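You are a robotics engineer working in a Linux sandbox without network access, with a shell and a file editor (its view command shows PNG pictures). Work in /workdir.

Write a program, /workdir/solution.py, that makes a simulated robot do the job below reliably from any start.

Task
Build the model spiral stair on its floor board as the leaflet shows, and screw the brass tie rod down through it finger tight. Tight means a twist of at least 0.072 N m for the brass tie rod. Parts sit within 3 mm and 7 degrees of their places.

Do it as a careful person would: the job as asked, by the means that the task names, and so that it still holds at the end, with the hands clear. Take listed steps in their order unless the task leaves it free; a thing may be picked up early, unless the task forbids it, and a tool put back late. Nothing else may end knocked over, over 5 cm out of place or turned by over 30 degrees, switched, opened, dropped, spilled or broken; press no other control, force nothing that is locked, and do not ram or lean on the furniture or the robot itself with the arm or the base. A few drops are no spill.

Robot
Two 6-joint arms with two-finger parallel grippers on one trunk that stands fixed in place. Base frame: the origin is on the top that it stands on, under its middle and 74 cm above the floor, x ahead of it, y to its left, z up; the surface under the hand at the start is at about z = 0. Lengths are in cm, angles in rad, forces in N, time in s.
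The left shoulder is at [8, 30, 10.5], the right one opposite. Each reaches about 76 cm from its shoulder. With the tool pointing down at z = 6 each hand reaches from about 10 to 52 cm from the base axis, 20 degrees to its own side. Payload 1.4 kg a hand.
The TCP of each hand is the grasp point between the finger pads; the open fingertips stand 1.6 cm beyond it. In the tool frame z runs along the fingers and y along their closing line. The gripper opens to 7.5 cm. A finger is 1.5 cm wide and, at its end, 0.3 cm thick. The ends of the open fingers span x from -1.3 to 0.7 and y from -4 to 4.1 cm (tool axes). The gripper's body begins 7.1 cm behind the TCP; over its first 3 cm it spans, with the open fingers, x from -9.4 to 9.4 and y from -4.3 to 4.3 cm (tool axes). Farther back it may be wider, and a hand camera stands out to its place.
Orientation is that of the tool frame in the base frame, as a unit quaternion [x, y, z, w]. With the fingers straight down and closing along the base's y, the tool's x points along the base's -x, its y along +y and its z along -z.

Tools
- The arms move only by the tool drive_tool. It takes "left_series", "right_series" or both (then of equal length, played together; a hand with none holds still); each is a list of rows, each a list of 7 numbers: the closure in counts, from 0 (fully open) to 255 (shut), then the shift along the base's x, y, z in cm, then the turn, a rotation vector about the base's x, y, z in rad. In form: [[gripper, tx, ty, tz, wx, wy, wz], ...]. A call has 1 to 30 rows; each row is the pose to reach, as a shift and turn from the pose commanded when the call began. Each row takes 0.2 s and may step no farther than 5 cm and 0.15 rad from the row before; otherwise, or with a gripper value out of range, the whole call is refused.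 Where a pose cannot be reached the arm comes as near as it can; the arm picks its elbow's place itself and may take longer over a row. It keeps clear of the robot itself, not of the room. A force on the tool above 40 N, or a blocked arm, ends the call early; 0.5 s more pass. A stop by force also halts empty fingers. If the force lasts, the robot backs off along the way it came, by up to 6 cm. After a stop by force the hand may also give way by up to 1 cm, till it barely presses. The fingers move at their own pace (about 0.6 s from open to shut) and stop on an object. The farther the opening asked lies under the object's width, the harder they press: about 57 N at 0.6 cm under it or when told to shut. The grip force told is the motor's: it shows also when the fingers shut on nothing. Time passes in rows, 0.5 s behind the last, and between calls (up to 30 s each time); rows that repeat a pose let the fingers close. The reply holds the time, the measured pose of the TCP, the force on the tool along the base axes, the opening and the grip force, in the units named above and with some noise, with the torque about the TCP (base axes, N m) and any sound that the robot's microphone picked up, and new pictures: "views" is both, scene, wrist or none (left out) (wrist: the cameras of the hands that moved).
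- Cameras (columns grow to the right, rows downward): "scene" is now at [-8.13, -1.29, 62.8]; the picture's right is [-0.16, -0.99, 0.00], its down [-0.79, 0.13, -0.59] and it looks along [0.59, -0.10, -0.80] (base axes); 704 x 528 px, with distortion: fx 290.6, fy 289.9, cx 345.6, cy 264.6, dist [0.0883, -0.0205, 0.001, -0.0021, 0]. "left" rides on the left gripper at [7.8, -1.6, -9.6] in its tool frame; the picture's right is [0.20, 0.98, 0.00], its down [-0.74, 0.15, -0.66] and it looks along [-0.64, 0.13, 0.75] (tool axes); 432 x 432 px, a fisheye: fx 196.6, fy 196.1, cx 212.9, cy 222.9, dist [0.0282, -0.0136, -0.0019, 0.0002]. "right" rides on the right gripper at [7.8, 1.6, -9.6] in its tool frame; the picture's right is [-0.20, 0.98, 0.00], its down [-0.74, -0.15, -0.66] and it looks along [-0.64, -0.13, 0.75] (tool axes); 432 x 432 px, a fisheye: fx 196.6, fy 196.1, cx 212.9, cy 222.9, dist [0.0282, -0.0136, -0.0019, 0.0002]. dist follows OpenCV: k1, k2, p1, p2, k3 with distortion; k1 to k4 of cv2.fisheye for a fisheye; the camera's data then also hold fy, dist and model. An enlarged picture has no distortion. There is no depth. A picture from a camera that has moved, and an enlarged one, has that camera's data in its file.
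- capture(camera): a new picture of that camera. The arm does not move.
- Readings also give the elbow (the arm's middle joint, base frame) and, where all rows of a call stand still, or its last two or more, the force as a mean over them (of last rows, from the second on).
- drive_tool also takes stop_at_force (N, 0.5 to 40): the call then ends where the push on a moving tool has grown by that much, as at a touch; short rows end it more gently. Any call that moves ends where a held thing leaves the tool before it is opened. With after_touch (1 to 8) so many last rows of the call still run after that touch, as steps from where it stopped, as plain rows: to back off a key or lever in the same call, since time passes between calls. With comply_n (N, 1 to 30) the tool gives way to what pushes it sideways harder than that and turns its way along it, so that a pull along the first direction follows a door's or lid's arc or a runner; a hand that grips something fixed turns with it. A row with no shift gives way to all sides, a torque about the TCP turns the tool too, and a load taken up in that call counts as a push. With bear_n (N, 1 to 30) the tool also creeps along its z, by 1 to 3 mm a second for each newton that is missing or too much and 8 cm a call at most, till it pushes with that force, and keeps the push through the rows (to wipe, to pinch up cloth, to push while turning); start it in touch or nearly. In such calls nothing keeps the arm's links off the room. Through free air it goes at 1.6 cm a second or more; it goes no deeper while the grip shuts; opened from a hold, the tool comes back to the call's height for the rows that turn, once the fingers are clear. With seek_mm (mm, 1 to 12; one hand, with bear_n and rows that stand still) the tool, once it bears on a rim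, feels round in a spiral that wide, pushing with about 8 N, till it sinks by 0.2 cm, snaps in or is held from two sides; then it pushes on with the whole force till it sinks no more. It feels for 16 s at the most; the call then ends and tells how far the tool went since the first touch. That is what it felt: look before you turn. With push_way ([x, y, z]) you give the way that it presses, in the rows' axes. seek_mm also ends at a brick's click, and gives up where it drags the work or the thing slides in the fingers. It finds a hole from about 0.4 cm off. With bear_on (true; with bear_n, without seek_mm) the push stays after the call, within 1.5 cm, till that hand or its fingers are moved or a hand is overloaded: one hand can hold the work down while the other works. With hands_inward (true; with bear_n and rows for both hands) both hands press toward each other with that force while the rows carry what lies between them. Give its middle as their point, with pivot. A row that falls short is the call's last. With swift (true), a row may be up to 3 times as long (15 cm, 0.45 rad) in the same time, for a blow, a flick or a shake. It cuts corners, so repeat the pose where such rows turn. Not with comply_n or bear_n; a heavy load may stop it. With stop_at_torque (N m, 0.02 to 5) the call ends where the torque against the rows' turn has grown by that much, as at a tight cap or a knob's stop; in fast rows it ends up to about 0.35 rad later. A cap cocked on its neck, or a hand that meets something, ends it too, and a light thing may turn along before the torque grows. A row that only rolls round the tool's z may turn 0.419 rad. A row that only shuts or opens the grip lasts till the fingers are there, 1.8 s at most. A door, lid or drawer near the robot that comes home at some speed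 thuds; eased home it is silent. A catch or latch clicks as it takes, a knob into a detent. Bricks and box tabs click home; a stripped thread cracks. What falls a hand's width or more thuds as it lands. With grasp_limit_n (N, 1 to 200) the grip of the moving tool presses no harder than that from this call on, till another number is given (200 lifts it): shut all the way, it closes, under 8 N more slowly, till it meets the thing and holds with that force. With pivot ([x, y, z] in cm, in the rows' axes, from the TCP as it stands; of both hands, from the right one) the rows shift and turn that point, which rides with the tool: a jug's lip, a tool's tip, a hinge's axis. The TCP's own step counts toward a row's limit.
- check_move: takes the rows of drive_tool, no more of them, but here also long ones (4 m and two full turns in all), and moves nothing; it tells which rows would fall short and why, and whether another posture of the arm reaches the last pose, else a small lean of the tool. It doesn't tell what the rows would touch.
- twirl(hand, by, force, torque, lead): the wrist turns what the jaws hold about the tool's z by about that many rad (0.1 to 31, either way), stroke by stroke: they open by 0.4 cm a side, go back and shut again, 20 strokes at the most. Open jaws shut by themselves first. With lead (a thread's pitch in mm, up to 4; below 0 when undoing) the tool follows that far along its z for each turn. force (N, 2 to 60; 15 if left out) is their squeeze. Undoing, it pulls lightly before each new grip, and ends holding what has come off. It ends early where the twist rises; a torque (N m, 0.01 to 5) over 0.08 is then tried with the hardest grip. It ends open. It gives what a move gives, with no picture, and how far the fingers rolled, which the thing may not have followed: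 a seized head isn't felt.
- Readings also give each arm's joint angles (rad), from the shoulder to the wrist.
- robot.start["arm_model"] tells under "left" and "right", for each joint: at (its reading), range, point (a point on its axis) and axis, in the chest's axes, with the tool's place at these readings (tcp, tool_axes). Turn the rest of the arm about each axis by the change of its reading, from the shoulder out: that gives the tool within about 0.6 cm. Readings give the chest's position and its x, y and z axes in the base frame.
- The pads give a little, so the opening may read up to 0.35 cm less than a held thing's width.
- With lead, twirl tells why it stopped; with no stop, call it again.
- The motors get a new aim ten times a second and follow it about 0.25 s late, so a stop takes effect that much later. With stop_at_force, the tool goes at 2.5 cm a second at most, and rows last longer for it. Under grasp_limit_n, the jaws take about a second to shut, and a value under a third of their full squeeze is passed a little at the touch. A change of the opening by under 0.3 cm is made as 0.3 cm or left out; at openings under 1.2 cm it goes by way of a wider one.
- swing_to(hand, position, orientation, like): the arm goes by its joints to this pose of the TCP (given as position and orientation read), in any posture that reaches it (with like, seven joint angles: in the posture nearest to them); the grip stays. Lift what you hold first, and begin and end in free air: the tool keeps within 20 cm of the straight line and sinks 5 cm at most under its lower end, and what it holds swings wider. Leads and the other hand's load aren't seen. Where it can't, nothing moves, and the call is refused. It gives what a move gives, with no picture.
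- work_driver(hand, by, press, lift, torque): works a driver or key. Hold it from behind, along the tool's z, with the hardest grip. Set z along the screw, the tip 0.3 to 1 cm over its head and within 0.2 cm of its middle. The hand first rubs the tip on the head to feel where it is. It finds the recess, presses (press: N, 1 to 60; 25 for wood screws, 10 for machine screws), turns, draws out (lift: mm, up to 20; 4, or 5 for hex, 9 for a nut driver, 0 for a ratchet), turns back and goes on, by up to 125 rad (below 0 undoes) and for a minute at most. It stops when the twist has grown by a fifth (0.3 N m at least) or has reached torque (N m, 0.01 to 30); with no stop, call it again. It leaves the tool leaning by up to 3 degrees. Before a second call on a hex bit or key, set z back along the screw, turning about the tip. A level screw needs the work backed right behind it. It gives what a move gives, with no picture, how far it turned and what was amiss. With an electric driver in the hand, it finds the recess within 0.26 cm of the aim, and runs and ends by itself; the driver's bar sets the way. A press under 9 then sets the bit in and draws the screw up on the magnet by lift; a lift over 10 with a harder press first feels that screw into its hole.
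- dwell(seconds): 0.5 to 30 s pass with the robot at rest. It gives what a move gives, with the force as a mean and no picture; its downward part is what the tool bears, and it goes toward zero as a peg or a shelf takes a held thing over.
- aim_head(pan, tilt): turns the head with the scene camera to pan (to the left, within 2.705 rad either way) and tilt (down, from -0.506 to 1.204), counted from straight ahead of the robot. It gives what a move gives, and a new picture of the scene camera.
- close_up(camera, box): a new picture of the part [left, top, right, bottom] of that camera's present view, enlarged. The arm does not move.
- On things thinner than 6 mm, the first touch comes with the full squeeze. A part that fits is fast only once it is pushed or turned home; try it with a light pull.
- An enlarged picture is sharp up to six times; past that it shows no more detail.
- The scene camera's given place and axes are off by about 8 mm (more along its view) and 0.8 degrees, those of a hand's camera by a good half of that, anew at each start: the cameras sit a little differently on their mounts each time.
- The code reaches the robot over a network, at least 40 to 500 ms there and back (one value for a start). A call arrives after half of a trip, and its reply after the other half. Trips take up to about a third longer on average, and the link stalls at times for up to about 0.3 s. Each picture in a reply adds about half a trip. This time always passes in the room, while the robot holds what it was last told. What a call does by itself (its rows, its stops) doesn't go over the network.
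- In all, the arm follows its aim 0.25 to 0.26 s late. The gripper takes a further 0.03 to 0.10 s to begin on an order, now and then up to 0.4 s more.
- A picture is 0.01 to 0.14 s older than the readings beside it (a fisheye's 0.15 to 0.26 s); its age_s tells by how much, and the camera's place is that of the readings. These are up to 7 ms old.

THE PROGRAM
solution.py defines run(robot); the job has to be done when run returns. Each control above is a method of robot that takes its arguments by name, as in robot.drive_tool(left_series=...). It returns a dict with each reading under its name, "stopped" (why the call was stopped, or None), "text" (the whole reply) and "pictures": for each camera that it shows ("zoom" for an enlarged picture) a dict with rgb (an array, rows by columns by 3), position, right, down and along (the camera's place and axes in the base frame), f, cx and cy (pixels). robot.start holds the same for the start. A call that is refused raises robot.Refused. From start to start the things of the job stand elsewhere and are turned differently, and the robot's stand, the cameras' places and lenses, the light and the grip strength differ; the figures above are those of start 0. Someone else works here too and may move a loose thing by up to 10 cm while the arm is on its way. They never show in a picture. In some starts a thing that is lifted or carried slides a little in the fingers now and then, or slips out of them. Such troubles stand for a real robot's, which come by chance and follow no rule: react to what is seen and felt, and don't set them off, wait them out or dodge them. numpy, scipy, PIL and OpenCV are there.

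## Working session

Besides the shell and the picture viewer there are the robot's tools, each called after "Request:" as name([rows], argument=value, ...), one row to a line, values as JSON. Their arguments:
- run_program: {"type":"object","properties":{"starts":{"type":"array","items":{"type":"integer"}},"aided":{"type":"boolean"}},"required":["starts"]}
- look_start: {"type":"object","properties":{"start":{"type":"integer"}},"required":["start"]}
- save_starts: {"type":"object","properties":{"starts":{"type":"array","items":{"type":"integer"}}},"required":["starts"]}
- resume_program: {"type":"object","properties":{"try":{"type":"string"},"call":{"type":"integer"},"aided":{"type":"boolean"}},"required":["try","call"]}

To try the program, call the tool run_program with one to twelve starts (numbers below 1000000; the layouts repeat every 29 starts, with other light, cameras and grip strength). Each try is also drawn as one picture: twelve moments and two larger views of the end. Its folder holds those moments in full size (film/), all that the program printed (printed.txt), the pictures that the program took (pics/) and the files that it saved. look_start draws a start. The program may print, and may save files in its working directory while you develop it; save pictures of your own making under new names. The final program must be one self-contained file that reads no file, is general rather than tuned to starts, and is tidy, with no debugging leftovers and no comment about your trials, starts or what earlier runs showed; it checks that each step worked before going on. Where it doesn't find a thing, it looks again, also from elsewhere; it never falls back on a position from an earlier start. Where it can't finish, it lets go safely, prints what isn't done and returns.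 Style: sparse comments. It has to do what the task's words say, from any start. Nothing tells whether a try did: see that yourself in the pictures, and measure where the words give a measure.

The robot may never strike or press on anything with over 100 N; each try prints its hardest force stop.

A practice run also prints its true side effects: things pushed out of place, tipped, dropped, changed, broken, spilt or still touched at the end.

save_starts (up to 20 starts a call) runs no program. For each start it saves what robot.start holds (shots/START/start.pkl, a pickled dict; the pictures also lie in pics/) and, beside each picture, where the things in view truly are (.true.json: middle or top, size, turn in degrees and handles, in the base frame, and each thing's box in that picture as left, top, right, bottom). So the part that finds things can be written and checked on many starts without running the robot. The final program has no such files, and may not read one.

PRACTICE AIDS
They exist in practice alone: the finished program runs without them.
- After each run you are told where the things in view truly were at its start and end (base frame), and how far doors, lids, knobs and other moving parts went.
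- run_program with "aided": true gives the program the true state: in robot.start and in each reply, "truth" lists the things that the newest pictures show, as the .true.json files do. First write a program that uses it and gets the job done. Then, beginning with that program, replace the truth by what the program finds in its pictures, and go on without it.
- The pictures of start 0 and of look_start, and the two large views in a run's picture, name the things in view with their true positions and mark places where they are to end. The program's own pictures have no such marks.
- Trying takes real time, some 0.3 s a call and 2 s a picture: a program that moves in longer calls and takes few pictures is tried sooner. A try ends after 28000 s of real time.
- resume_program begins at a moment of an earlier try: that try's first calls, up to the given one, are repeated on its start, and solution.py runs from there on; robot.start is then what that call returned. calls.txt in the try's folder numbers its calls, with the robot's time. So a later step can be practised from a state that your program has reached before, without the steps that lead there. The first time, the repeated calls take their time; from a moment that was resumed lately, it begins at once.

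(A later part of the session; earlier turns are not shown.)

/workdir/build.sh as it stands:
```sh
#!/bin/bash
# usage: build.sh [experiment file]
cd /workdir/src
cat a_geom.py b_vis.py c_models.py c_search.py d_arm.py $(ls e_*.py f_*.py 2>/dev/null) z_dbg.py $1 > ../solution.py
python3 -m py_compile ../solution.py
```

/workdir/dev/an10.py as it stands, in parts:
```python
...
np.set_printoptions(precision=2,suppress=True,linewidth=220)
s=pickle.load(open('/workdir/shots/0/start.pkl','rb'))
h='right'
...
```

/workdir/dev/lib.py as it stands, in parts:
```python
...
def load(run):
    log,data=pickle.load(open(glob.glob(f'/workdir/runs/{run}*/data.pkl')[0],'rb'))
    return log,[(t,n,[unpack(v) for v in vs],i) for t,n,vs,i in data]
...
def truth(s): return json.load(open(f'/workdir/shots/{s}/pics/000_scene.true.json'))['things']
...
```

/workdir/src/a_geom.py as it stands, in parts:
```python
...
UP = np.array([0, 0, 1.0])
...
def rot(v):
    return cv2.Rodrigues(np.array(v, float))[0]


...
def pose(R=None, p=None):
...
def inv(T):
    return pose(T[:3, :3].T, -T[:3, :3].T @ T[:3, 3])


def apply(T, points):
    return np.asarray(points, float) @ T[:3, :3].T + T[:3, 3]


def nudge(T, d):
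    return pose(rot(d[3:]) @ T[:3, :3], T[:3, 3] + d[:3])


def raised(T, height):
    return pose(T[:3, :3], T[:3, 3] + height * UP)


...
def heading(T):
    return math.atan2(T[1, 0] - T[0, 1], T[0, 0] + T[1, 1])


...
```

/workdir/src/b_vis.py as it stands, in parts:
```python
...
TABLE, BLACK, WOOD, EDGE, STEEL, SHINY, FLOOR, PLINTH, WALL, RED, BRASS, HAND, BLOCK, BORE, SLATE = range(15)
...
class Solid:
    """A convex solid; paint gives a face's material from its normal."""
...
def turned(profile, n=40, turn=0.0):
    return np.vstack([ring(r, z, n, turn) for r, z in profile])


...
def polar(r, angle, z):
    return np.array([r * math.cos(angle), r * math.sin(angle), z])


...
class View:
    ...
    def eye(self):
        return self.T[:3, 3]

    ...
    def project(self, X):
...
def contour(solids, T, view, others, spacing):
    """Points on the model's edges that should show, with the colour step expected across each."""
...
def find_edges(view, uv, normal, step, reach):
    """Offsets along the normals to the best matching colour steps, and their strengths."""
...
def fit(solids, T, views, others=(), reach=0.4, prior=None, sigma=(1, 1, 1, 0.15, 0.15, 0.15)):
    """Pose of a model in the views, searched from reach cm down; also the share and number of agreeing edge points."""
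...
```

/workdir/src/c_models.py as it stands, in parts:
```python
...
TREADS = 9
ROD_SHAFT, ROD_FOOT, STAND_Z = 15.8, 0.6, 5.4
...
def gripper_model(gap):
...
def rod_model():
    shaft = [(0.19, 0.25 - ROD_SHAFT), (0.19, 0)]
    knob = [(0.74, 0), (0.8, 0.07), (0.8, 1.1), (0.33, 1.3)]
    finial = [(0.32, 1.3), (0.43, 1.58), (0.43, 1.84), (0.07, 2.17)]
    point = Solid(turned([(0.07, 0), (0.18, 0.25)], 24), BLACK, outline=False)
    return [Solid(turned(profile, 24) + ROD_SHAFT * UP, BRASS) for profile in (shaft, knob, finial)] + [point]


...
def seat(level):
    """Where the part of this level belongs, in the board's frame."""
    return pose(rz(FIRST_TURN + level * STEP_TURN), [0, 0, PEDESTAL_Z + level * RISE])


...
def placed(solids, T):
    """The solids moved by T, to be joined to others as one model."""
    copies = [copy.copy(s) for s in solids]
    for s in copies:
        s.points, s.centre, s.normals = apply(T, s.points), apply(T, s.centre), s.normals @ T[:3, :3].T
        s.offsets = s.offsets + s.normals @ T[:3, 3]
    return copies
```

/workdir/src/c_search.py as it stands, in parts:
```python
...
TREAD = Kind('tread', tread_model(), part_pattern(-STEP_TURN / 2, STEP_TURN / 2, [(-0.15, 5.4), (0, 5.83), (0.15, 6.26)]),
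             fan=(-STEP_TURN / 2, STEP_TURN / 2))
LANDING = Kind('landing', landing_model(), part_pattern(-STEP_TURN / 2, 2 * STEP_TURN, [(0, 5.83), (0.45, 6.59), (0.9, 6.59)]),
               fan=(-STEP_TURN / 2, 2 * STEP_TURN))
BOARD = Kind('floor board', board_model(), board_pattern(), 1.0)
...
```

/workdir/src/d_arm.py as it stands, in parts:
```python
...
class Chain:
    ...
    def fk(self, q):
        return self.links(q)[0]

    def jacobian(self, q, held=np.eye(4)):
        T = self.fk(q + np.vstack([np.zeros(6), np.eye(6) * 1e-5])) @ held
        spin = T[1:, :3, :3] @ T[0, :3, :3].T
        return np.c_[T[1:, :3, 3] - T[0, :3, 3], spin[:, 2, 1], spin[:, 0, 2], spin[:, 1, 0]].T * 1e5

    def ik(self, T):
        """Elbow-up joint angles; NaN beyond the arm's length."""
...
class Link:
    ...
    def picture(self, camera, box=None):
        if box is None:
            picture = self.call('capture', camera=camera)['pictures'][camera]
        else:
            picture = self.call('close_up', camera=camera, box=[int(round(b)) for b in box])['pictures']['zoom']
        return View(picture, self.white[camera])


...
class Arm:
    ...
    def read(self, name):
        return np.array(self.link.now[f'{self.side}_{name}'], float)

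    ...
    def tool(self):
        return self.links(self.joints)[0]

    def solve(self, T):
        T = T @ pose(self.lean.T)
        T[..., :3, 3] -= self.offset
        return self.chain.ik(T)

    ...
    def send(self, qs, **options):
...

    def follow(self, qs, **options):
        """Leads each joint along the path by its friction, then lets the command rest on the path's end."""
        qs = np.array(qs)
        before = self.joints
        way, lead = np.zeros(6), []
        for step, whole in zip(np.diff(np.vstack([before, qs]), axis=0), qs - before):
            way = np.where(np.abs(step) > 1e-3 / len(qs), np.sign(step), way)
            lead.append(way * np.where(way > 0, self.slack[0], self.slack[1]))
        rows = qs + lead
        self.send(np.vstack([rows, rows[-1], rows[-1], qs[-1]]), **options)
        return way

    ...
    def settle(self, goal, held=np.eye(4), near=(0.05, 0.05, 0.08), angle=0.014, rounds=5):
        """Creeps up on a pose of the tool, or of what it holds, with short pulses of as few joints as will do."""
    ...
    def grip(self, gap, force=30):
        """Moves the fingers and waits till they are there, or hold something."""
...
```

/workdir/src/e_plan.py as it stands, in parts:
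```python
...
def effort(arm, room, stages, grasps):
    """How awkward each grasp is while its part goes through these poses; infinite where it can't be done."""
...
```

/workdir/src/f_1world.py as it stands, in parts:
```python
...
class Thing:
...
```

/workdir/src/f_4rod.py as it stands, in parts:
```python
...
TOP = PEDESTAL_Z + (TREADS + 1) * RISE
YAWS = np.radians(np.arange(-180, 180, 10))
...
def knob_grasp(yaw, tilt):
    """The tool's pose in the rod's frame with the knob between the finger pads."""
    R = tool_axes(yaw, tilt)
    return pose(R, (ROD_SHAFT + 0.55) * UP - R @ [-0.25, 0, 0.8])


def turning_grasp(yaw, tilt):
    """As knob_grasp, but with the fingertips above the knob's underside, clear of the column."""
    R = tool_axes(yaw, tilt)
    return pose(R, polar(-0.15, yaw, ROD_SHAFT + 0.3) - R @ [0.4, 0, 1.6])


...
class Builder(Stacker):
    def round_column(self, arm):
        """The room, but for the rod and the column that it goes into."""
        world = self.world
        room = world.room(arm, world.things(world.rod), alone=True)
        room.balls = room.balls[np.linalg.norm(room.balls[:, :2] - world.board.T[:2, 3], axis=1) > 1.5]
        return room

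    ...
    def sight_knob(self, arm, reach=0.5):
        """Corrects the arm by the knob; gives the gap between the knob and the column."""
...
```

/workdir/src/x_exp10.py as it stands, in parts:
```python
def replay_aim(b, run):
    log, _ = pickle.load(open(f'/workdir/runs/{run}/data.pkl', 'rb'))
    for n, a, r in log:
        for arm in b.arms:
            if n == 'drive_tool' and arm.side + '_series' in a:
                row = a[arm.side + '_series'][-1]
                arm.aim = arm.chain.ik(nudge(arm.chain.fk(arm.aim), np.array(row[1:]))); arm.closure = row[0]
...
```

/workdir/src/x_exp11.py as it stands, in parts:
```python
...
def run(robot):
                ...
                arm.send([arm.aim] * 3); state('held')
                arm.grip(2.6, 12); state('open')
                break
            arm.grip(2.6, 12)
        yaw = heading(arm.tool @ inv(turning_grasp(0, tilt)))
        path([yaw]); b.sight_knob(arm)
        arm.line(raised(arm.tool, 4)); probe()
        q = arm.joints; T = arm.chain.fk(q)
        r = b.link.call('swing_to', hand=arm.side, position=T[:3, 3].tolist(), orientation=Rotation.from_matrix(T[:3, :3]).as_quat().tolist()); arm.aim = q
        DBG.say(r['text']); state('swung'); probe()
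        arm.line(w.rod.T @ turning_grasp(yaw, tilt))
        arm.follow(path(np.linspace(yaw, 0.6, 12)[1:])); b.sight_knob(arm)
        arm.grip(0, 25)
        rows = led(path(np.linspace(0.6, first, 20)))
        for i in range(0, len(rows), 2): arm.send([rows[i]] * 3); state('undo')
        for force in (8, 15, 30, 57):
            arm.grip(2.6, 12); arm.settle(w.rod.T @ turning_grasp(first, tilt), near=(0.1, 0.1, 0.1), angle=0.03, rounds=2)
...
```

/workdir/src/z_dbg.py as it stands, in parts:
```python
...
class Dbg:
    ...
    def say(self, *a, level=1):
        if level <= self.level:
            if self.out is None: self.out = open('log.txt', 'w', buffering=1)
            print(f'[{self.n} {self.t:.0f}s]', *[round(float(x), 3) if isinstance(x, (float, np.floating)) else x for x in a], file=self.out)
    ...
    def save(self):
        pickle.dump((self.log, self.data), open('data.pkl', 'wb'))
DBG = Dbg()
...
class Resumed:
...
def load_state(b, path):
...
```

View /tmp/w/m.jpg

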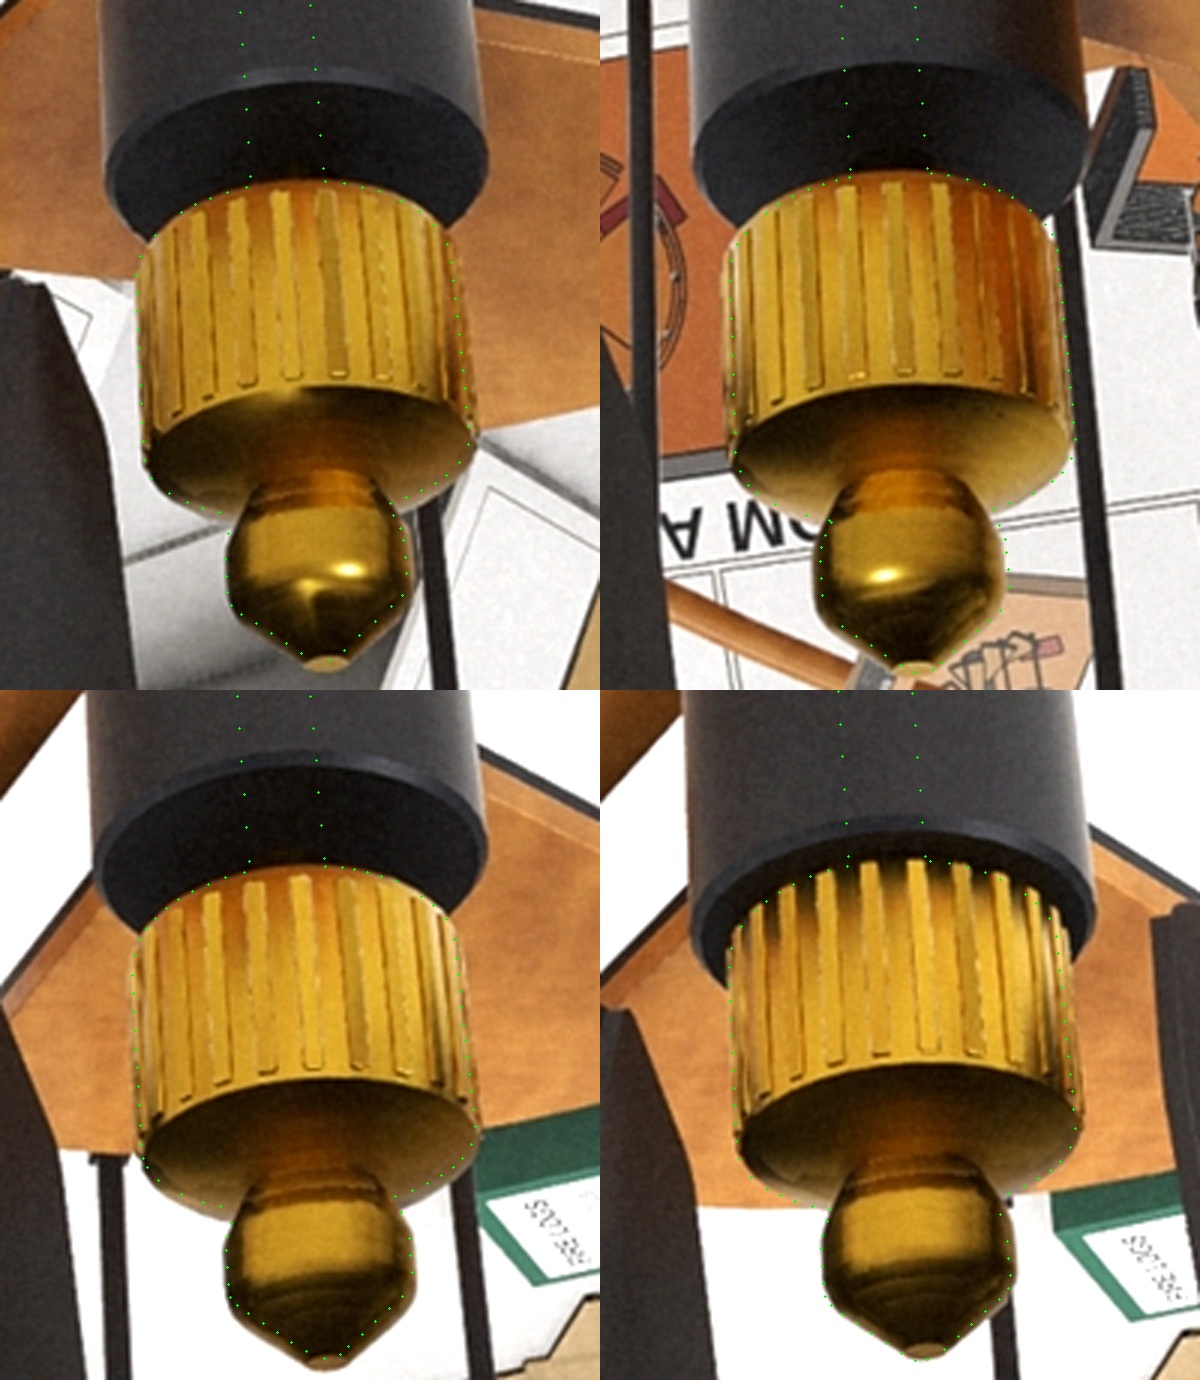

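```bash
cd /workdir; python3 - <<'EOF'
import re
p='src/d_arm.py'; s=open(p).read()
s=s.replace('''    def follow(self, qs, **options):
        """Leads each joint along the path by its friction, then lets the command rest on the path's end."""''','''    def follow(self, qs, rest=True):
        """Leads each joint along the path by its friction; with rest, the command then goes back to the path's end."""''')
s=s.replace("self.send(np.vstack([rows, rows[-1], rows[-1], qs[-1]]), **options)","self.send(np.vstack([rows, rows[-1], rows[-1]] + [qs[-1]] * rest))")
open(p,'w').write(s)
p='src/f_4rod.py'; s=open(p).read()
s=s.replace("polar(-0.15, yaw, ROD_SHAFT + 0.3)","polar(-0.1, yaw, ROD_SHAFT + 0.45)")
s+='''

class Crank:
    """One hand's way round the knob, with the arm's errors as they were seen at several yaws."""

    def __init__(self, arm, world, tilt, yaw):
        self.arm, self.world, self.tilt, self.yaw = arm, world, tilt, yaw
        self.errors = None

    def grasp(self, yaw):
        return self.world.rod.T @ turning_grasp(yaw, self.tilt)

    def swing(self, goal, press=0.0, rest=True):
        arm, qs = self.arm, []
        for yaw in np.linspace(self.yaw, goal, 2 + int(abs(goal - self.yaw) / 0.1))[1:]:
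            if self.errors is not None:
                error = np.polyval(self.errors, yaw)
                arm.offset, arm.lean = error[:3], rot(error[3:])
            qs.append(arm.solve(raised(self.grasp(yaw), -press)))
        arm.follow(qs, rest)
        self.yaw = goal

    def twist(self):
        """The torque reading about the rod, the joints' friction included."""
        lever = self.arm.tool[:3, 3] - self.world.rod.T[:3, 3]
        return (self.arm.read('wrist_torque') + np.cross(lever / 100, self.arm.read('contact_force')))[2]
'''
open(p,'w').write(s)
EOF
cat > src/x_exp12.py <<'EOF'
def tr(name):
    return [(np.round(t.get('centre'), 2).tolist(), t.get('yaw')) for t in DBG.truth or [] if t['name'] == name]
def run(robot):
    t0 = time.time()
    b = Builder(Resumed(robot, 0)); w = b.world
    try:
        load_state(b, '/workdir/runs/016_start0/state_turning.pkl'); table = pickle.load(open('/workdir/runs/016_start0/table.pkl', 'rb'))
        arm = b.arms[1]; DBG.quiet = True
        first, last = np.radians(90), 0.0
        c = Crank(arm, w, 0.45, last); c.errors = table
        w.rod.T[2, 3] = 2.6
        def state(tag):
            corner = apply(arm.tool, [0.4, 0, 1.6])[2] - TOP
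            DBG.say('  ', tag, 'tw', c.twist(), 'lag', ((arm.aim - arm.joints) * 1000).round()[4:], 'Fz', arm.read('contact_force')[2], 'M', arm.read('wrist_torque')[:2], 'gap', arm.gap, arm.read('gripper_force'), 'yaw', round(np.degrees(heading(arm.tool @ inv(turning_grasp(0, 0.45))))), 'tip', round(corner, 2), tr('brass tie rod')[0][1], tr('stair landing')[0][1], tr('stair floor board')[0])
        for k, force in enumerate([20] * 16 + [25, 25, 25, 40, 40, 57, 57, 57, 57, 57]):
            c.swing(first)
            if k % 5 == 0:
                z = w.rod.T[2, 3]
                before = arm.offset.copy(); gap = b.sight_knob(arm); table[2, :3] += 0.6 * (arm.offset - before)
                w.rod.T[2, 3] = z; arm.offset = np.polyval(table, first)[:3]
            arm.settle(c.grasp(first), near=(0.15, 0.15, 0.12), angle=0.03, rounds=2)
            arm.grip(0, force)
            for to in np.linspace(first, last, 2 if k < 14 else 7)[1:]:
                c.swing(to, rest=False); state(f'{k} F{force}')
            arm.grip(2.4, force)
            w.rod.T[2, 3] = max(w.rod.T[2, 3] - 0.0175, 2.29)
            if any('crack' in r.get('text', '') for _, _, r in DBG.log[-12:]): break
        b.link.picture('scene'); state('pic')
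    except Exception as e:
        import traceback
        DBG.say(traceback.format_exc()); print('ERR', repr(e))
    finally:
        DBG.save()
        print('real', time.time() - t0, 'stack', len(b.world.stack))
EOF
./build.sh x_exp12.py
cat > /tmp/w/t10.py <<'EOF'
exec(open('/workdir/dev/lib.py').read())
from scipy.optimize import least_squares
sets=[]
for run,tags in (('016',['knob']),('017',['knob']),('014',['sightrod']),('011',['rodheld','over'])):
    for tag,k,views,i in load(run)[1]:
        if tag in tags: sets.append((run,k,views[1],i['L'],i['gap'],i.get('B')))
sets=sets[:33:3]+sets[33:45:2]+sets[45::3]
stack=[seat(k) for k in range(10)]
stair=BOARD.solids + [s for k, T in enumerate(stack) for s in placed((TREAD if k < TREADS else LANDING).solids, T)]
def model(p):
    knob=[(p[0],0),(0.8,p[1]),(0.8,p[2]),(p[3],p[4])]
    fin=[(p[3],p[4]),(p[5],p[6]),(p[7],p[8]),(p[9],p[10])]
    return [Solid(turned(pr,24)+ROD_SHAFT*UP,BRASS) for pr in ([(0.19,0.25-ROD_SHAFT),(0.19,0)],knob,fin)]
p=np.array([.74,.07,1.1,.32,1.3,.44,1.58,.44,1.86,.1,2.2])
Ls=[s[3] for s in sets]
def others(s): return [(gripper_model(round(s[4],1)),np.eye(4))]+([(stair,s[5])] if s[5] is not None else [])
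def score(p):
    S=model(p); tot=0;n=0
    for s,L in zip(sets,Ls):
        c=contour(S,L,s[2],others(s)[:2],3)
        uv=s[2].project(apply(L,c['local'])); off,st=find_edges(s[2],uv,c['normal'],c['step'],4)
        tot+=(np.exp(-(off/1.2)**2)*(st>7)).mean(); n+=1
    return tot/n
for it in range(4):
    S=model(p); sh=[]
    for j,s in enumerate(sets):
        Ls[j],a,_=fit(S,Ls[j],[s[2]],others(s),0.1,sigma=(1,1,1,1e-4,1e-4,1e-4)); sh.append(a)
    best=score(p); print(it,p.round(3).tolist(),round(best,3),np.mean(sh).round(3),flush=True)
    for j in range(len(p)):
        for d in (0.02,-0.02) if it<2 else (0.01,-0.01):
            moved=False
            while True:
                q=p.copy(); q[j]+=d; sc=score(q)
                if sc>best+3e-4: p,best,moved=q,sc,True
                else: break
            if moved: break
print(p.round(3).tolist(),best)
EOF
nohup python3 /tmp/w/t10.py > /tmp/w/t10.out 2>&1 &
```

```text
(no output)
```

Request:
resume_program(try="016_start0", call=830, aided=true)

```text
start 0: the program ran to its end; ended at 1697 s after 127 calls; force stops 0; side effects: stair rod is still touched; picture: runs/018_start0/film.png
truly, at the start (base frame, cm): stair floor board middle [32.5, -8.0, 3.2], turned -90.0 degrees; stair tread middle [44.3, 15.2, 3.3], turned -130.0 degrees; stair tread middle [15.7, -24.9, 3.3], turned -155.0 degrees; stair tread middle [34.1, 8.7, 3.3], turned 165.0 degrees; stair tread middle [23.8, 8.8, 3.3], turned 57.0 degrees; stair tread middle [17.0, 18.1, 3.3], turned -55.0 degrees; stair tread middle [42.8, -29.6, 3.3], turned 51.0 degrees; stair tread middle [17.2, -9.2, 3.3], turned -127.0 degrees; stair tread middle [26.7, -26.8, 3.3], turned 8.0 degrees; stair tread middle [33.4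, 23.6, 3.3], turned -114.0 degrees; stair landing middle [47.1, -1.9, 3.4], turned -101.0 degrees; brass tie rod middle [25.4, 19.1, 9.6], turned 90.0 degrees; fire log pack middle [35.0, 35.0, 0.9], turned -82.0 degrees; brick panel pack middle [24.5, 35.0, 0.8], turned -10.0 degrees; brown card box right lid wing middle [32.5, 45.9, 0.2], turned to 0.0 degrees (shut 90.0, open 0.0); brown card box right back ear middle [23.8, 44.8, 0.2], turned to 0.0 degrees (shut 90.0, open 0.0)
truly, at the end (base frame, cm): stair floor board middle [32.4, -8.0, 3.2], turned -90.0 degrees; stair tread middle [30.2, -6.7, 6.5], turned 150.0 degrees; stair tread middle [32.3, -10.6, 12.5], turned -92.0 degrees; stair tread middle [30.2, -9.3, 9.5], turned -151.0 degrees; stair tread middle [35.0, -8.1, 17.0], turned -3.0 degrees; stair tread middle [31.1, -10.2, 11.0], turned -121.0 degrees; stair tread middle [34.7, -6.8, 18.5], turned 28.0 degrees; stair tread middle [29.8, -8.0, 8.0], turned 180.0 degrees; stair tread middle [34.6, -9.4, 15.5], turned -34.0 degrees; stair tread middle [33.6, -10.3, 14.0], turned -63.0 degrees; stair landing middle [32.2, -4.8, 20.0], turned 58.0 degrees; brass tie rod middle [32.4, -8.0, 11.3], turned 19.0 degrees; brown card box back wall middle [23.8, 55.0, 0.2], turned to -0.0 degrees (shut 90.0, open 0.0); brown card box middle [14.8, 55.0, 0.2], turned -90.0 degrees; brown card box right back ear middle [23.8, 44.8, 0.2], turned to 0.0 degrees (shut 90.0, open 0.0); brown card box lid middle [32.3, 55.0, 0.2], turned to -0.0 degrees (shut 90.0, open 0.0)
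truly, parts that move: brown card box right lid wing turns from 90 (shut) to 0 (open) degrees: 0 at the start, 0 to 0 on the way, 0 at the end; brown card box right back ear turns from 90 (shut) to 0 (open) degrees: 0 at the start, 0 to 0 on the way, 0 at the end; brown card box back wall turns from 90 (shut) to 0 (open) degrees: -0 at the start, -0 to -0 on the way, -0 at the end; brown card box lid turns from 90 (shut) to 0 (open) degrees: -0 at the start, -0 to -0 on the way, -0 at the end
ERR Halted('stopped in row 5 (right hand): the held thing left the tool; the commanded pose is now the measured one')
real 667.9446182250977 stack 10
```

```bash
cd /workdir; cat /tmp/w/t10.out; grep -v -E "settle|pulse|detect" runs/018_start0/log.txt | sed -E 's/ +/ /g; s/^\[[0-9]+ //' | cut -c1-150
```

```text
0 [0.74, 0.07, 1.1, 0.32, 1.3, 0.44, 1.58, 0.44, 1.86, 0.1, 2.2] 0.651 0.798
1 [0.74, 0.07, 1.12, 0.28, 1.3, 0.44, 1.58, 0.44, 1.86, 0.08, 2.2] 0.717 0.84
2 [0.74, 0.07, 1.12, 0.28, 1.3, 0.44, 1.58, 0.44, 1.86, 0.08, 2.2] 0.71 0.842
3 [0.74, 0.07, 1.12, 0.29, 1.3, 0.44, 1.58, 0.44, 1.86, 0.07, 2.2] 0.72 0.842
[0.74, 0.07, 1.12, 0.28, 1.28, 0.44, 1.58, 0.44, 1.86, 0.07, 2.19] 0.7246339728765732
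1391s] sight knob [ 0.02 -0.01 18.36] gap 0.289 in hand [ 0.07 -0.06 1.53] 0.782 0.781 innov [ 0.89 -0.87 0.18 0.06 -0.02 -0.32]
1401s] 0 F20 tw 0.125 lag [ 8. 17.] Fz -0.4 M [-0.04 0.01] gap 1.46 16.7 yaw 0 tip 0.84 13.0 64.0 ([32.5, -8.0, 3.2], -90.0)
1416s] 1 F20 tw 0.087 lag [ 7. 11.] Fz -1.6 M [ 0.09 -0.1 ] gap 1.46 16.7 yaw 0 tip 0.71 -77.0 64.0 ([32.5, -8.0, 3.2], -90.0)
1429s] 2 F20 tw 0.03 lag [-0. 14.] Fz -0.4 M [ 0.08 -0.05] gap 1.46 16.7 yaw 0 tip 0.82 -168.0 64.0 ([32.5, -8.0, 3.2], -90.0)
1441s] 3 F20 tw 0.063 lag [-0. 14.] Fz 0.2 M [-0.06 0.01] gap 1.46 16.8 yaw 0 tip 0.73 102.0 64.0 ([32.5, -8.0, 3.2], -90.0)
1453s] 4 F20 tw 0.074 lag [ 2. 16.] Fz 1.1 M [-0.03 0. ] gap 1.46 16.8 yaw 0 tip 0.78 13.0 64.0 ([32.5, -8.0, 3.2], -90.0)
1459s] sight knob [ 0.03 -0.02 18.26] gap 0.174 in hand [ 0.42 -0.06 1.51] 0.776 0.739 innov [ 0.28 0.7 -0.46 -0.39 -0.05 -0.38]
1467s] 5 F20 tw 0.083 lag [-1. 12.] Fz -0.1 M [-0.01 0.02] gap 1.46 16.5 yaw 0 tip 0.73 -77.0 64.0 ([32.5, -8.0, 3.2], -90.0)
1479s] 6 F20 tw 0.077 lag [ 3. 15.] Fz 0.7 M [-0.02 0.06] gap 1.46 16.4 yaw 0 tip 0.74 -167.0 64.0 ([32.5, -8.0, 3.2], -90.0)
1492s] 7 F20 tw 0.073 lag [-0. 13.] Fz 0.7 M [-0.05 0.03] gap 1.46 16.6 yaw 0 tip 0.63 103.0 64.0 ([32.5, -8.0, 3.2], -90.0)
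1505s] 8 F20 tw 0.096 lag [ 8. 15.] Fz 1.0 M [ 0.01 -0.01] gap 1.46 16.2 yaw 0 tip 0.68 13.0 64.0 ([32.5, -8.0, 3.2], -90.0)
1517s] 9 F20 tw 0.089 lag [ 8. 19.] Fz 0.3 M [ 0.04 -0.08] gap 1.46 16.3 yaw 0 tip 0.68 -77.0 64.0 ([32.5, -8.0, 3.2], -90.0)
1524s] sight knob [ 0.01 -0.05 18.25] gap 0.16 in hand [ 0.24 -0.11 1.34] 0.762 0.689 innov [ 0.16 -0.19 -0.23 -0.31 -0.06 -0.28]
1536s] 10 F20 tw 0.095 lag [ 5. 15.] Fz -4.5 M [-0.05 0.05] gap 1.46 16.5 yaw 0 tip 0.56 -167.0 64.0 ([32.5, -8.0, 3.2], -90.0)
1549s] 11 F20 tw 0.096 lag [ 8. 12.] Fz -0.5 M [-0.03 0.02] gap 1.46 16.5 yaw 0 tip 0.73 103.0 64.0 ([32.5, -8.0, 3.2], -90.0)
1561s] 12 F20 tw 0.116 lag [11. 16.] Fz -1.4 M [-0.07 -0.01] gap 1.46 16.1 yaw 0 tip 0.69 13.0 64.0 ([32.5, -8.0, 3.2], -90.0)
1573s] 13 F20 tw 0.081 lag [ 5. 13.] Fz -2.3 M [-0.01 0.03] gap 1.46 16.7 yaw 0 tip 0.7 -77.0 64.0 ([32.5, -8.0, 3.2], -90.0)
1584s] 14 F20 tw 0.095 lag [ 9. 12.] Fz 6.4 M [-0.03 0.13] gap 1.46 16.7 yaw 75 tip 0.51 -91.0 63.0 ([32.5, -8.0, 3.2], -90.0)
1586s] 14 F20 tw 0.089 lag [13. 16.] Fz 4.9 M [-0.04 -0.04] gap 1.46 16.7 yaw 60 tip 0.53 -106.0 63.0 ([32.5, -8.0, 3.2], -90.0)
1588s] 14 F20 tw 0.083 lag [ 8. 15.] Fz 3.9 M [-0.01 0.02] gap 1.46 16.8 yaw 45 tip 0.55 -121.0 63.0 ([32.5, -8.0, 3.2], -90.0)
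1590s] 14 F20 tw 0.116 lag [ 8. 12.] Fz -4.6 M [-0.01 -0.03] gap 1.46 16.6 yaw 30 tip 0.56 -136.0 63.0 ([32.5, -8.0, 3.2], -90.0)
1592s] 14 F20 tw 0.145 lag [15. 16.] Fz -5.0 M [-0.05 -0.04] gap 1.46 16.7 yaw 15 tip 0.56 -151.0 63.0 ([32.5, -8.0, 3.2], -90.0)
1594s] 14 F20 tw 0.103 lag [12. 16.] Fz -4.9 M [-0.01 0.05] gap 1.46 17.0 yaw 0 tip 0.54 -166.0 63.0 ([32.5, -8.0, 3.2], -90.0)
1600s] sight knob [ 0.03 -0.03 18.13] gap 0.047 in hand [0.36 0.07 1.67] 0.764 0.769 innov [ 0.39 -0.73 -0.03 -0.02 -0.01 0.21]
1607s] 15 F20 tw 0.13 lag [ 5. 14.] Fz 4.6 M [-0.01 -0.04] gap 1.46 17.2 yaw 75 tip 0.42 179.0 63.0 ([32.5, -8.0, 3.2], -90.0)
1609s] 15 F20 tw 0.097 lag [ 5. 11.] Fz 3.6 M [0.04 0.04] gap 1.46 16.5 yaw 60 tip 0.44 164.0 63.0 ([32.5, -8.0, 3.2], -90.0)
1611s] 15 F20 tw 0.086 lag [ 3. 10.] Fz 3.1 M [-0.02 0.08] gap 1.46 17.4 yaw 45 tip 0.46 149.0 62.0 ([32.5, -8.0, 3.2], -90.0)
1613s] 15 F20 tw 0.113 lag [ 9. 17.] Fz -4.3 M [-0.04 -0.07] gap 1.46 17.3 yaw 30 tip 0.46 135.0 61.0 ([32.5, -8.0, 3.2], -90.0)
1615s] 15 F20 tw 0.136 lag [10. 15.] Fz -5.5 M [ 0.02 -0.07] gap 1.46 17.1 yaw 15 tip 0.48 119.0 60.0 ([32.5, -8.0, 3.2], -90.0)
1617s] 15 F20 tw 0.087 lag [ 6. 17.] Fz -4.7 M [0. 0.05] gap 1.46 16.5 yaw 0 tip 0.47 105.0 59.0 ([32.5, -8.0, 3.2], -90.0)
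1626s] 16 F25 tw 0.133 lag [ 9. 17.] Fz 5.9 M [-0.06 0.14] gap 1.44 21.2 yaw 76 tip 0.58 91.0 59.0 ([32.5, -8.0, 3.2], -90.0)
1628s] 16 F25 tw 0.157 lag [16. 22.] Fz 5.8 M [0.01 0.04] gap 1.44 21.5 yaw 61 tip 0.62 76.0 59.0 ([32.5, -8.0, 3.2], -90.0)
1630s] 16 F25 tw 0.181 lag [11. 23.] Fz 5.7 M [-0.07 0.09] gap 1.44 21.5 yaw 46 tip 0.63 61.0 59.0 ([32.5, -8.0, 3.2], -90.0)
1632s] 16 F25 tw 0.199 lag [12. 25.] Fz -0.1 M [0.04 0. ] gap 1.46 21.7 yaw 31 tip 0.64 49.0 59.0 ([32.5, -8.0, 3.2], -90.0)
1634s] 16 F25 tw 0.207 lag [ 9. 27.] Fz 0.6 M [0.06 0.01] gap 1.48 23.1 yaw 16 tip 0.64 41.0 59.0 ([32.5, -8.0, 3.2], -90.0)
1636s] 16 F25 tw 0.157 lag [ 1. 18.] Fz 0.4 M [ 0.1 -0.04] gap 1.46 22.0 yaw 0 tip 0.65 41.0 59.0 ([32.5, -8.0, 3.2], -90.0)
1646s] 17 F25 tw 0.22 lag [12. 25.] Fz 4.4 M [-0.07 0.18] gap 1.48 21.8 yaw 76 tip 0.56 40.0 59.0 ([32.4, -8.0, 3.2], -90.0)
1648s] 17 F25 tw 0.099 lag [10. 15.] Fz 4.3 M [-0.01 0.04] gap 1.46 21.3 yaw 61 tip 0.61 36.0 59.0 ([32.4, -8.0, 3.2], -90.0)
1650s] 17 F25 tw 0.175 lag [12. 21.] Fz 3.6 M [-0.06 0.1 ] gap 1.44 22.1 yaw 46 tip 0.63 36.0 59.0 ([32.4, -8.0, 3.2], -90.0)
1652s] 17 F25 tw 0.133 lag [ 0. 15.] Fz 0.3 M [ 0.04 -0.01] gap 1.46 23.2 yaw 30 tip 0.64 33.0 58.0 ([32.4, -8.0, 3.2], -90.0)
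1654s] 17 F25 tw 0.221 lag [ 3. 27.] Fz -3.4 M [ 0.01 -0.01] gap 1.44 21.8 yaw 16 tip 0.63 32.0 58.0 ([32.4, -8.0, 3.2], -90.0)
1656s] 17 F25 tw 0.071 lag [-8. 15.] Fz -4.0 M [ 0.03 -0.05] gap 1.46 23.4 yaw 0 tip 0.67 32.0 58.0 ([32.4, -8.0, 3.2], -90.0)
1668s] 18 F25 tw 0.16 lag [13. 24.] Fz 5.8 M [-0.02 0.04] gap 1.44 21.9 yaw 76 tip 0.51 32.0 58.0 ([32.4, -8.0, 3.2], -90.0)
1670s] 18 F25 tw 0.213 lag [12. 27.] Fz 5.5 M [-0.03 0.04] gap 1.46 23.9 yaw 61 tip 0.54 31.0 58.0 ([32.4, -8.0, 3.2], -90.0)
1672s] 18 F25 tw 0.219 lag [ 9. 21.] Fz 4.5 M [-0.04 0.13] gap 1.44 22.0 yaw 46 tip 0.55 31.0 58.0 ([32.4, -8.0, 3.2], -90.0)
1674s] 18 F25 tw 0.229 lag [ 8. 24.] Fz 0.0 M [ 0.06 -0.01] gap 1.48 23.8 yaw 31 tip 0.57 30.0 58.0 ([32.4, -8.0, 3.2], -90.0)
1676s] 18 F25 tw 0.178 lag [-1. 22.] Fz -0.2 M [ 0.04 -0.03] gap 1.44 21.7 yaw 16 tip 0.57 30.0 58.0 ([32.4, -8.0, 3.2], -90.0)
1678s] 18 F25 tw 0.27 lag [ 4. 33.] Fz -0.9 M [0.07 0.01] gap 1.48 23.6 yaw 1 tip 0.59 29.0 58.0 ([32.4, -8.0, 3.2], -90.0)
1687s] 19 F40 tw 0.132 lag [10. 18.] Fz 5.4 M [-0.04 0.09] gap 1.44 33.2 yaw 76 tip 0.55 28.0 58.0 ([32.4, -8.0, 3.2], -90.0)
1689s] 19 F40 tw 0.323 lag [10. 32.] Fz 4.9 M [0. 0.05] gap 1.46 34.4 yaw 62 tip 0.57 27.0 58.0 ([32.4, -8.0, 3.2], -90.0)
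1691s] 19 F40 tw 0.177 lag [12. 21.] Fz 4.7 M [-0.08 0.04] gap 1.44 33.9 yaw 46 tip 0.58 20.0 58.0 ([32.4, -8.0, 3.2], -90.0)
1693s] 19 F40 tw 0.243 lag [11. 34.] Fz -5.0 M [ 0.05 -0.04] gap 1.43 32.5 yaw 31 tip 0.59 20.0 58.0 ([32.4, -8.0, 3.2], -90.0)
1695s] 19 F40 tw 0.157 lag [-2. 20.] Fz -4.1 M [ 0.06 -0.02] gap 1.41 31.0 yaw 15 tip 0.61 19.0 58.0 ([32.4, -8.0, 3.2], -90.0)
1697s] STOPPED stopped in row 5 (right hand): the held thing left the tool; the commanded pose is now the measured one
1697s] Traceback (most recent call last):
 File "solution.py", line 1940, in run
 c.swing(to, rest=False); state(f'{k} F{force}')
 ~~~~~~~^^^^^^^^^^^^^^^^
 File "solution.py", line 1847, in swing
 arm.follow(qs, rest)
 ~~~~~~~~~~^^^^^^^^^^
 File "solution.py", line 761, in follow
 self.send(np.vstack([rows, rows[-1], rows[-1]] + [qs[-1]] * rest))
 ~~~~~~~~~^^^^^^^^^^^^^^^^^^^^^^^^^^^^^^^^^^^^^^^^^^^^^^^^^^^^^^^^^
 File "solution.py", line 750, in send
 raise Halted(reply['stopped'])
<run_path>.Halted: stopped in row 5 (right hand): the held thing left the tool; the commanded pose is now the measured one
```

```bash
cd /workdir; cat > /tmp/w/t11.py <<'EOF'
exec(open('/workdir/dev/lib.py').read())
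class R: pass
r=R(); r.start=pickle.load(open('/workdir/shots/0/start.pkl','rb'))
def replay(run):
    b=Builder(r); load_state(b,'/workdir/runs/016_start0/state_turning.pkl'); arm=b.arms[1]
    log,_=load(run); out=[]
    for i,(n,a,rep) in enumerate(log):
        b.link.now={**b.link.now,**rep}
        if n=='drive_tool':
            rows=np.array(a['right_series']); arm.aim=arm.chain.ik(nudge(arm.chain.fk(arm.aim),rows[-1,1:]))
        if rep.get('stopped'): arm.aim=arm.joints
        if n=='swing_to': arm.aim=arm.chain.ik(pose(Rotation.from_quat(a['orientation']).as_matrix(),a['position']))
        if n=='drive_tool' and not rep.get('stopped'):
            q=arm.joints; J=arm.chain.jacobian(q); J[:3]/=100
            W=np.r_[arm.read('contact_force'),arm.read('wrist_torque')]
            out.append((i+1,arm.aim-q,J.T@W,J,W,arm.gap,arm.read('gripper_force'),arm.tool[:3,3]-b.world.rod.T[:3,3],np.degrees(heading(arm.tool @ inv(turning_grasp(0, 0.45))))))
    return out
A,Bb=replay('018'),replay('017')
lag=np.array([o[1] for o in A]); tau=np.array([o[2] for o in A])
kp=np.array([np.polyfit(lag[:,j],tau[:,j],1) for j in range(6)]); print(kp.T, 'resid',[(tau[:,j]-np.polyval(kp[j],lag[:,j])).std().round(3) for j in range(6)])
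for name,S in (('018',A),('017',Bb)):
  line=[]
  for i,l,t,J,W,gap,gf,lever,yaw in S:
    if gap<2 and (name=='018' and i>60 or name=='017' and i>112) and np.abs(l[0])>0.003:
        W2=np.linalg.solve(J.T,kp[:,0]*l)
        tw=lambda W:(W[3:]+np.cross(lever/100,W[:3]))[2]
        line.append(f'{i}:{yaw:.0f}° {tw(W):.2f}/{tw(W2):.2f}')
  print(name,' | '.join(line))
EOF
python3 /tmp/w/t11.py
```

```text
[[-59.1   24.3  -68.68  57.99   8.42 -11.12]
 [ -0.18  -0.46  -1.02  -0.31   0.1   -0.06]] resid [np.float64(0.243), np.float64(0.527), np.float64(0.624), np.float64(0.503), np.float64(0.144), np.float64(0.053)]
018 64:-0° 0.12/0.28 | 68:-0° 0.08/0.31 | 73:75° 0.07/0.07 | 74:60° 0.08/0.15 | 75:45° 0.07/0.15 | 76:30° 0.12/0.26 | 77:15° 0.15/0.36 | 78:-0° 0.11/0.38 | 85:75° 0.10/-0.01 | 86:60° 0.08/0.08 | 87:45° 0.07/0.13 | 88:30° 0.12/0.32 | 89:15° 0.14/0.36 | 90:-0° 0.09/0.42 | 94:76° 0.11/0.03 | 95:60° 0.14/0.22 | 96:45° 0.17/0.24 | 97:30° 0.20/0.36 | 98:15° 0.21/0.40 | 99:0° 0.16/0.41 | 103:76° 0.19/0.21 | 104:60° 0.08/0.21 | 105:45° 0.16/0.21 | 106:30° 0.14/0.17 | 107:15° 0.22/0.26 | 108:-0° 0.07/0.13 | 113:76° 0.14/0.15 | 114:61° 0.19/0.30 | 115:45° 0.20/0.23 | 116:30° 0.23/0.32 | 117:15° 0.18/0.25 | 118:1° 0.27/0.40 | 124:45° 0.16/0.21 | 125:31° 0.24/0.36 | 126:15° 0.16/0.17
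017 115:86° 0.15/-0.12 | 116:81° 0.15/-0.09 | 117:76° 0.13/-0.07 | 118:71° 0.09/0.06 | 119:65° 0.11/0.03 | 120:60° 0.09/0.00 | 122:55° 0.11/0.12 | 123:50° 0.12/0.15 | 124:45° 0.11/0.22 | 125:40° 0.11/0.21 | 126:35° 0.15/0.18 | 127:30° 0.11/0.20 | 129:25° 0.14/0.17 | 130:20° 0.13/0.16 | 131:15° 0.16/0.13 | 132:10° 0.18/0.10 | 133:5° 0.14/0.07 | 134:0° 0.09/0.05 | 143:86° 0.12/-0.01 | 144:81° 0.20/0.00 | 145:76° 0.18/0.02 | 146:71° 0.17/0.07 | 147:65° 0.09/0.02 | 148:61° 0.12/0.15 | 150:56° 0.12/0.18 | 151:50° 0.16/0.23 | 152:45° 0.16/0.23 | 153:40° 0.13/0.23 | 154:35° 0.13/0.25 | 155:30° 0.15/0.19 | 157:25° 0.15/0.16 | 158:20° 0.12/0.17 | 159:15° 0.15/0.08 | 160:10° 0.18/0.10 | 161:5° 0.19/0.03 | 162:0° 0.23/0.08 | 172:86° 0.05/-0.14 | 173:81° 0.10/-0.10 | 174:76° 0.20/0.02 | 175:71° 0.16/0.15 | 176:65° 0.11/0.04 | 177:61° 0.14/0.13 | 179:56° 0.21/0.26 | 180:51° 0.21/0.28 | 181:45° 0.07/0.06 | 182:40° 0.09/0.08 | 183:35° 0.07/0.06 | 184:30° 0.10/0.05 | 186:25° 0.07/-0.01 | 187:20° 0.14/-0.06 | 188:15° 0.06/-0.18 | 189:10° 0.12/-0.25 | 190:5° 0.13/-0.24 | 191:-0° 0.10/-0.34 | 201:87° 0.45/-0.06 | 202:81° 0.26/-0.04 | 203:76° 0.14/-0.03 | 204:71° 0.16/-0.01 | 205:66° 0.15/0.03 | 206:61° 0.17/0.10 | 208:56° 0.14/0.18 | 209:50° 0.19/0.15 | 210:45° 0.21/0.22 | 211:40° 0.22/0.22 | 212:36° 0.22/0.31 | 213:30° 0.23/0.30 | 215:26° 0.20/0.31 | 216:21° 0.20/0.29 | 217:15° 0.24/0.25 | 218:11° 0.22/0.32 | 219:6° 0.22/0.29 | 220:0° 0.21/0.27
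```

```bash
cd /workdir; python3 - <<'EOF'
p='src/c_models.py'; s=open(p).read()
s=s.replace("knob = [(0.74, 0), (0.8, 0.07), (0.8, 1.1), (0.33, 1.3)]","knob = [(0.74, 0), (0.8, 0.07), (0.8, 1.12), (0.28, 1.29)]")
s=s.replace("finial = [(0.32, 1.3), (0.43, 1.58), (0.43, 1.84), (0.07, 2.17)]","finial = [(0.28, 1.29), (0.44, 1.58), (0.44, 1.86), (0.07, 2.2)]")
open(p,'w').write(s)
p='src/f_4rod.py'; s=open(p).read()
s=s.replace("(ROD_SHAFT + 0.55) * UP - R @ [-0.25, 0, 0.8]","(ROD_SHAFT + 0.8) * UP - R @ [-0.25, 0, 0.8]")
s=s.replace("polar(-0.1, yaw, ROD_SHAFT + 0.45)","polar(-0.2, yaw, ROD_SHAFT + 0.35)")
open(p,'w').write(s)
EOF
cat > /tmp/w/t12.py <<'EOF'
exec(open('/workdir/dev/lib.py').read())
class R: pass
r=R(); r.start=pickle.load(open('/workdir/shots/0/start.pkl','rb'))
b=Builder(r); w=b.world
for s in range(12):
    x=[t for t in truth(s) if t['name']=='stair floor board'][0]; print(s,x['centre'][:2],x['yaw']+90,end='; ')
print()
def rng(ok):
    d=np.degrees(YAWS)[ok]; return f'{d.min():.0f}..{d.max():.0f}' if ok.any() else '-'
for x,y in ((21,-12),(21,0),(21,15),(28,0),(35,-12),(35,0),(35,15)):
    w.board=Thing(BOARD,pose(None,[x,y,0])); w.stack=[seat(k) for k in range(10)]; w.back=48
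    for arm in b.arms:
        room=b.round_column(arm); out=[]
        for tilt in (0.7,0.8,0.9,1.0,1.1):
            G=np.array([knob_grasp(yaw,tilt) for yaw in YAWS])
            e=[np.isfinite(effort(arm,room,[pose(None,[x,y,h])],G)) for h in (TOP+2.5,TOP+1.2,2.8)]
            out.append(f'{tilt}: '+' / '.join(rng(k) for k in e))
        print((x,y),arm.side[0],' | '.join(out))
EOF
python3 /tmp/w/t12.py
```

```text
0 [32.5, -8.0] 0.0; 1 [34.3, 4.5] -6.0; 2 [32.5, -8.0] 0.0; 3 [35.0, -8.5] 1.0; 4 [32.5, 12.0] 0.0; 5 [27.6, -9.7] 5.0; 6 [32.3, 15.0] 3.0; 7 [30.6, -11.7] 0.0; 8 [30.8, -8.4] 3.0; 9 [31.1, -9.3] 2.0; 10 [21.4, 12.1] -86.0; 11 [32.5, -8.0] 0.0; 
(21, -12) l 0.7: - / - / -90..-80 | 0.8: - / - / - | 0.9: - / -70..-70 / -10..-10 | 1.0: -90..-50 / -100..-40 / -10..-10 | 1.1: -100..-40 / -110..-30 / -
(21, -12) r 0.7: - / - / 0..110 | 0.8: - / - / 0..110 | 0.9: 40..60 / 30..70 / 0..100 | 1.0: 30..70 / 30..70 / 0..100 | 1.1: 20..80 / 20..80 / 0..100
(21, 0) l 0.7: - / - / -90..0 | 0.8: - / -80..-50 / 0..0 | 0.9: -90..-40 / -90..-30 / -10..0 | 1.0: -100..-30 / -100..-30 / -10..0 | 1.1: -100..-20 / -110..-20 / -10..-10
(21, 0) r 0.7: - / - / 0..130 | 0.8: - / 50..80 / 0..130 | 0.9: 40..90 / 30..90 / 0..130 | 1.0: 30..100 / 30..100 / 0..130 | 1.1: 20..100 / 20..110 / 10..130
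(21, 15) l 0.7: - / - / -90..10 | 0.8: - / - / 0..10 | 0.9: -50..-40 / -60..-30 / -10..0 | 1.0: -60..-30 / -60..-30 / -10..0 | 1.1: -70..-20 / -70..-20 / -10..0
(21, 15) r 0.7: - / - / 20..120 | 0.8: - / - / 20..130 | 0.9: - / - / 10..130 | 1.0: - / 60..90 / 10..130 | 1.1: 50..100 / 40..100 / 20..130
(28, 0) l 0.7: - / - / -90..10 | 0.8: - / -60..-50 / 0..10 | 0.9: -80..-30 / -80..-30 / -10..10 | 1.0: -90..-20 / -90..-20 / -10..10 | 1.1: -100..-10 / -100..-10 / -10..10
(28, 0) r 0.7: - / - / 0..120 | 0.8: - / 50..60 / 0..120 | 0.9: 30..80 / 30..80 / 0..120 | 1.0: 20..90 / 20..90 / -10..120 | 1.1: 10..100 / 10..100 / -10..120
(35, -12) l 0.7: - / - / -90..-80 | 0.8: - / - / - | 0.9: - / - / -10..0 | 1.0: - / - / -10..0 | 1.1: -60..-50 / -80..-40 / -10..10
(35, -12) r 0.7: - / - / 0..100 | 0.8: - / 20..40 / 0..100 | 0.9: 10..50 / 0..60 / 0..100 | 1.0: 0..70 / -10..70 / -10..100 | 1.1: -10..70 / -10..70 / -10..90
(35, 0) l 0.7: - / - / -90..10 | 0.8: - / - / 0..20 | 0.9: -50..-40 / -70..-20 / -10..20 | 1.0: -80..-20 / -80..-10 / -10..20 | 1.1: -90..-10 / -90..0 / -10..20
(35, 0) r 0.7: - / - / 0..110 | 0.8: - / - / 0..110 | 0.9: 40..50 / 20..70 / 0..110 | 1.0: 20..80 / 10..80 / -10..110 | 1.1: 10..90 / 0..90 / -10..110
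(35, 15) l 0.7: - / - / -90..40 | 0.8: - / -40..-10 / 0..40 | 0.9: -50..0 / -60..0 / -10..40 | 1.0: -60..10 / -60..10 / -10..40 | 1.1: -70..10 / -70..10 / -10..30
(35, 15) r 0.7: - / - / 30..80 | 0.8: - / - / 20..100 | 0.9: - / - / 10..100 | 1.0: - / - / 0..110 | 1.1: - / 60..60 / 0..110
```

```bash
cd /workdir; grep -E "sight rod|second|tip |lower" runs/014_start0/log.txt | sed -E 's/ +/ /g; s/innov.*//' | cut -c1-170; ls runs/014_start0/ | grep far
```

```text
[4 0s] sight rod [-0.57 -0.9 1.84 3.6 0.34 1.64] mouth [ 0.01 0.02 18.1 ] knob [-0.36 -0.04 0.76] 0.925 0.939 
[9 0s] sight rod [-0.55 -0.87 1.84 5.2 0.29 1.72] mouth [ 0.01 0.02 18.11] knob [-0.36 -0.05 0.76] 0.925 0.936 
[10 0s] second sight [-0.87 -0.82 2.2 ] 0.985 False
[10 0s] tip [-0.56 -0.89 1.87] miss 0.625
[17 998s] sight rod [-0.28 -0.28 1.19 6.85 -0.68 0.38] mouth [ 0. 0. 18.09] knob [-0.32 -0.02 0.79] 0.927 0.939 
[18 998s] second sight [-0.48 -0.3 1.35] 0.964 False
[18 998s] tip [-0.33 -0.33 1.19] miss 0.185
[25 1008s] sight rod [-0.49 -0.4 0.31 9.5 1.44 3.19] mouth [-0. 0.01 18.09] knob [-0.39 -0.02 0.8 ] 0.91 0.95 
[26 1008s] second sight [-0.28 -0.35 1.03] 0.423 False
[26 1008s] tip [-0.49 -0.4 0.31] miss 0.563
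[33 1019s] sight rod [-0.12 -0.01 0.89 10.92 0.05 2.31] mouth [ 0. 0. 18.09] knob [-0.34 -0.04 0.77] 0.904 0.967 
[34 1019s] second sight [-0.1 -0.19 1.18] 0.359 False
[34 1019s] tip [-0.12 -0.01 0.89] miss 0.124
[41 1029s] sight rod [-0.05 0.04 0.44 9.72 0.94 2.62] mouth [ 0. -0.01 18.09] knob [-0.36 -0.02 0.77] 0.905 0.952 
[42 1029s] second sight [-0.17 0.42 0.85] 0.992 False
[42 1029s] tip [0.2 0.35 0.46] miss 0.497
[48 1038s] sight rod [-0.22 -0.01 0.93 4.97 0.94 0.44] mouth [ 0.02 0. 18.1 ] knob [-0.33 -0.01 0.79] 0.935 0.946 
[49 1038s] second sight [-0.63 0.05 1.42] 0.955 False
[49 1038s] tip [-0.22 -0.03 0.98] miss 0.098
[56 1049s] sight rod [-0.11 -0.09 0.47 3.94 1.88 1.16] mouth [ 0.01 0.03 18.11] knob [-0.36 -0.03 0.78] 0.932 0.903 
[57 1049s] second sight [-0.33 -0.01 0.78] 0.978 False
[57 1049s] tip [-0.08 -0.06 0.5 ] miss 0.027
[58 1054s] lower 0.5 [ 0. 15.15 0. 0. 0. 0. ] got [-0.04 16.13 0.3 -0.39 0.09 0.1 ]
[59 1056s] lower 0.5 [ 0. 15.09 0. 0. 0. 0. ] got [ 0.16 11.98 -0.26 -0.02 -0.75 0.13]
[60 1058s] lower 0.181 [0. 5.44 0. 0. 0. 0. ] got [ 1.27 8.85 -1.44 1.17 1.05 0.04]
[63 1058s] sight rod [-0.29 -0.33 -0.65 4.27 3.73 3.14] mouth [ 0.01 0.02 18.11] knob [-0.38 -0.04 0.78] 0.889 0.898 
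d0010_far.jpg
d0018_far.jpg
d0026_far.jpg
d0034_far.jpg
d0042_far.jpg
d0049_far.jpg
d0057_far.jpg
```

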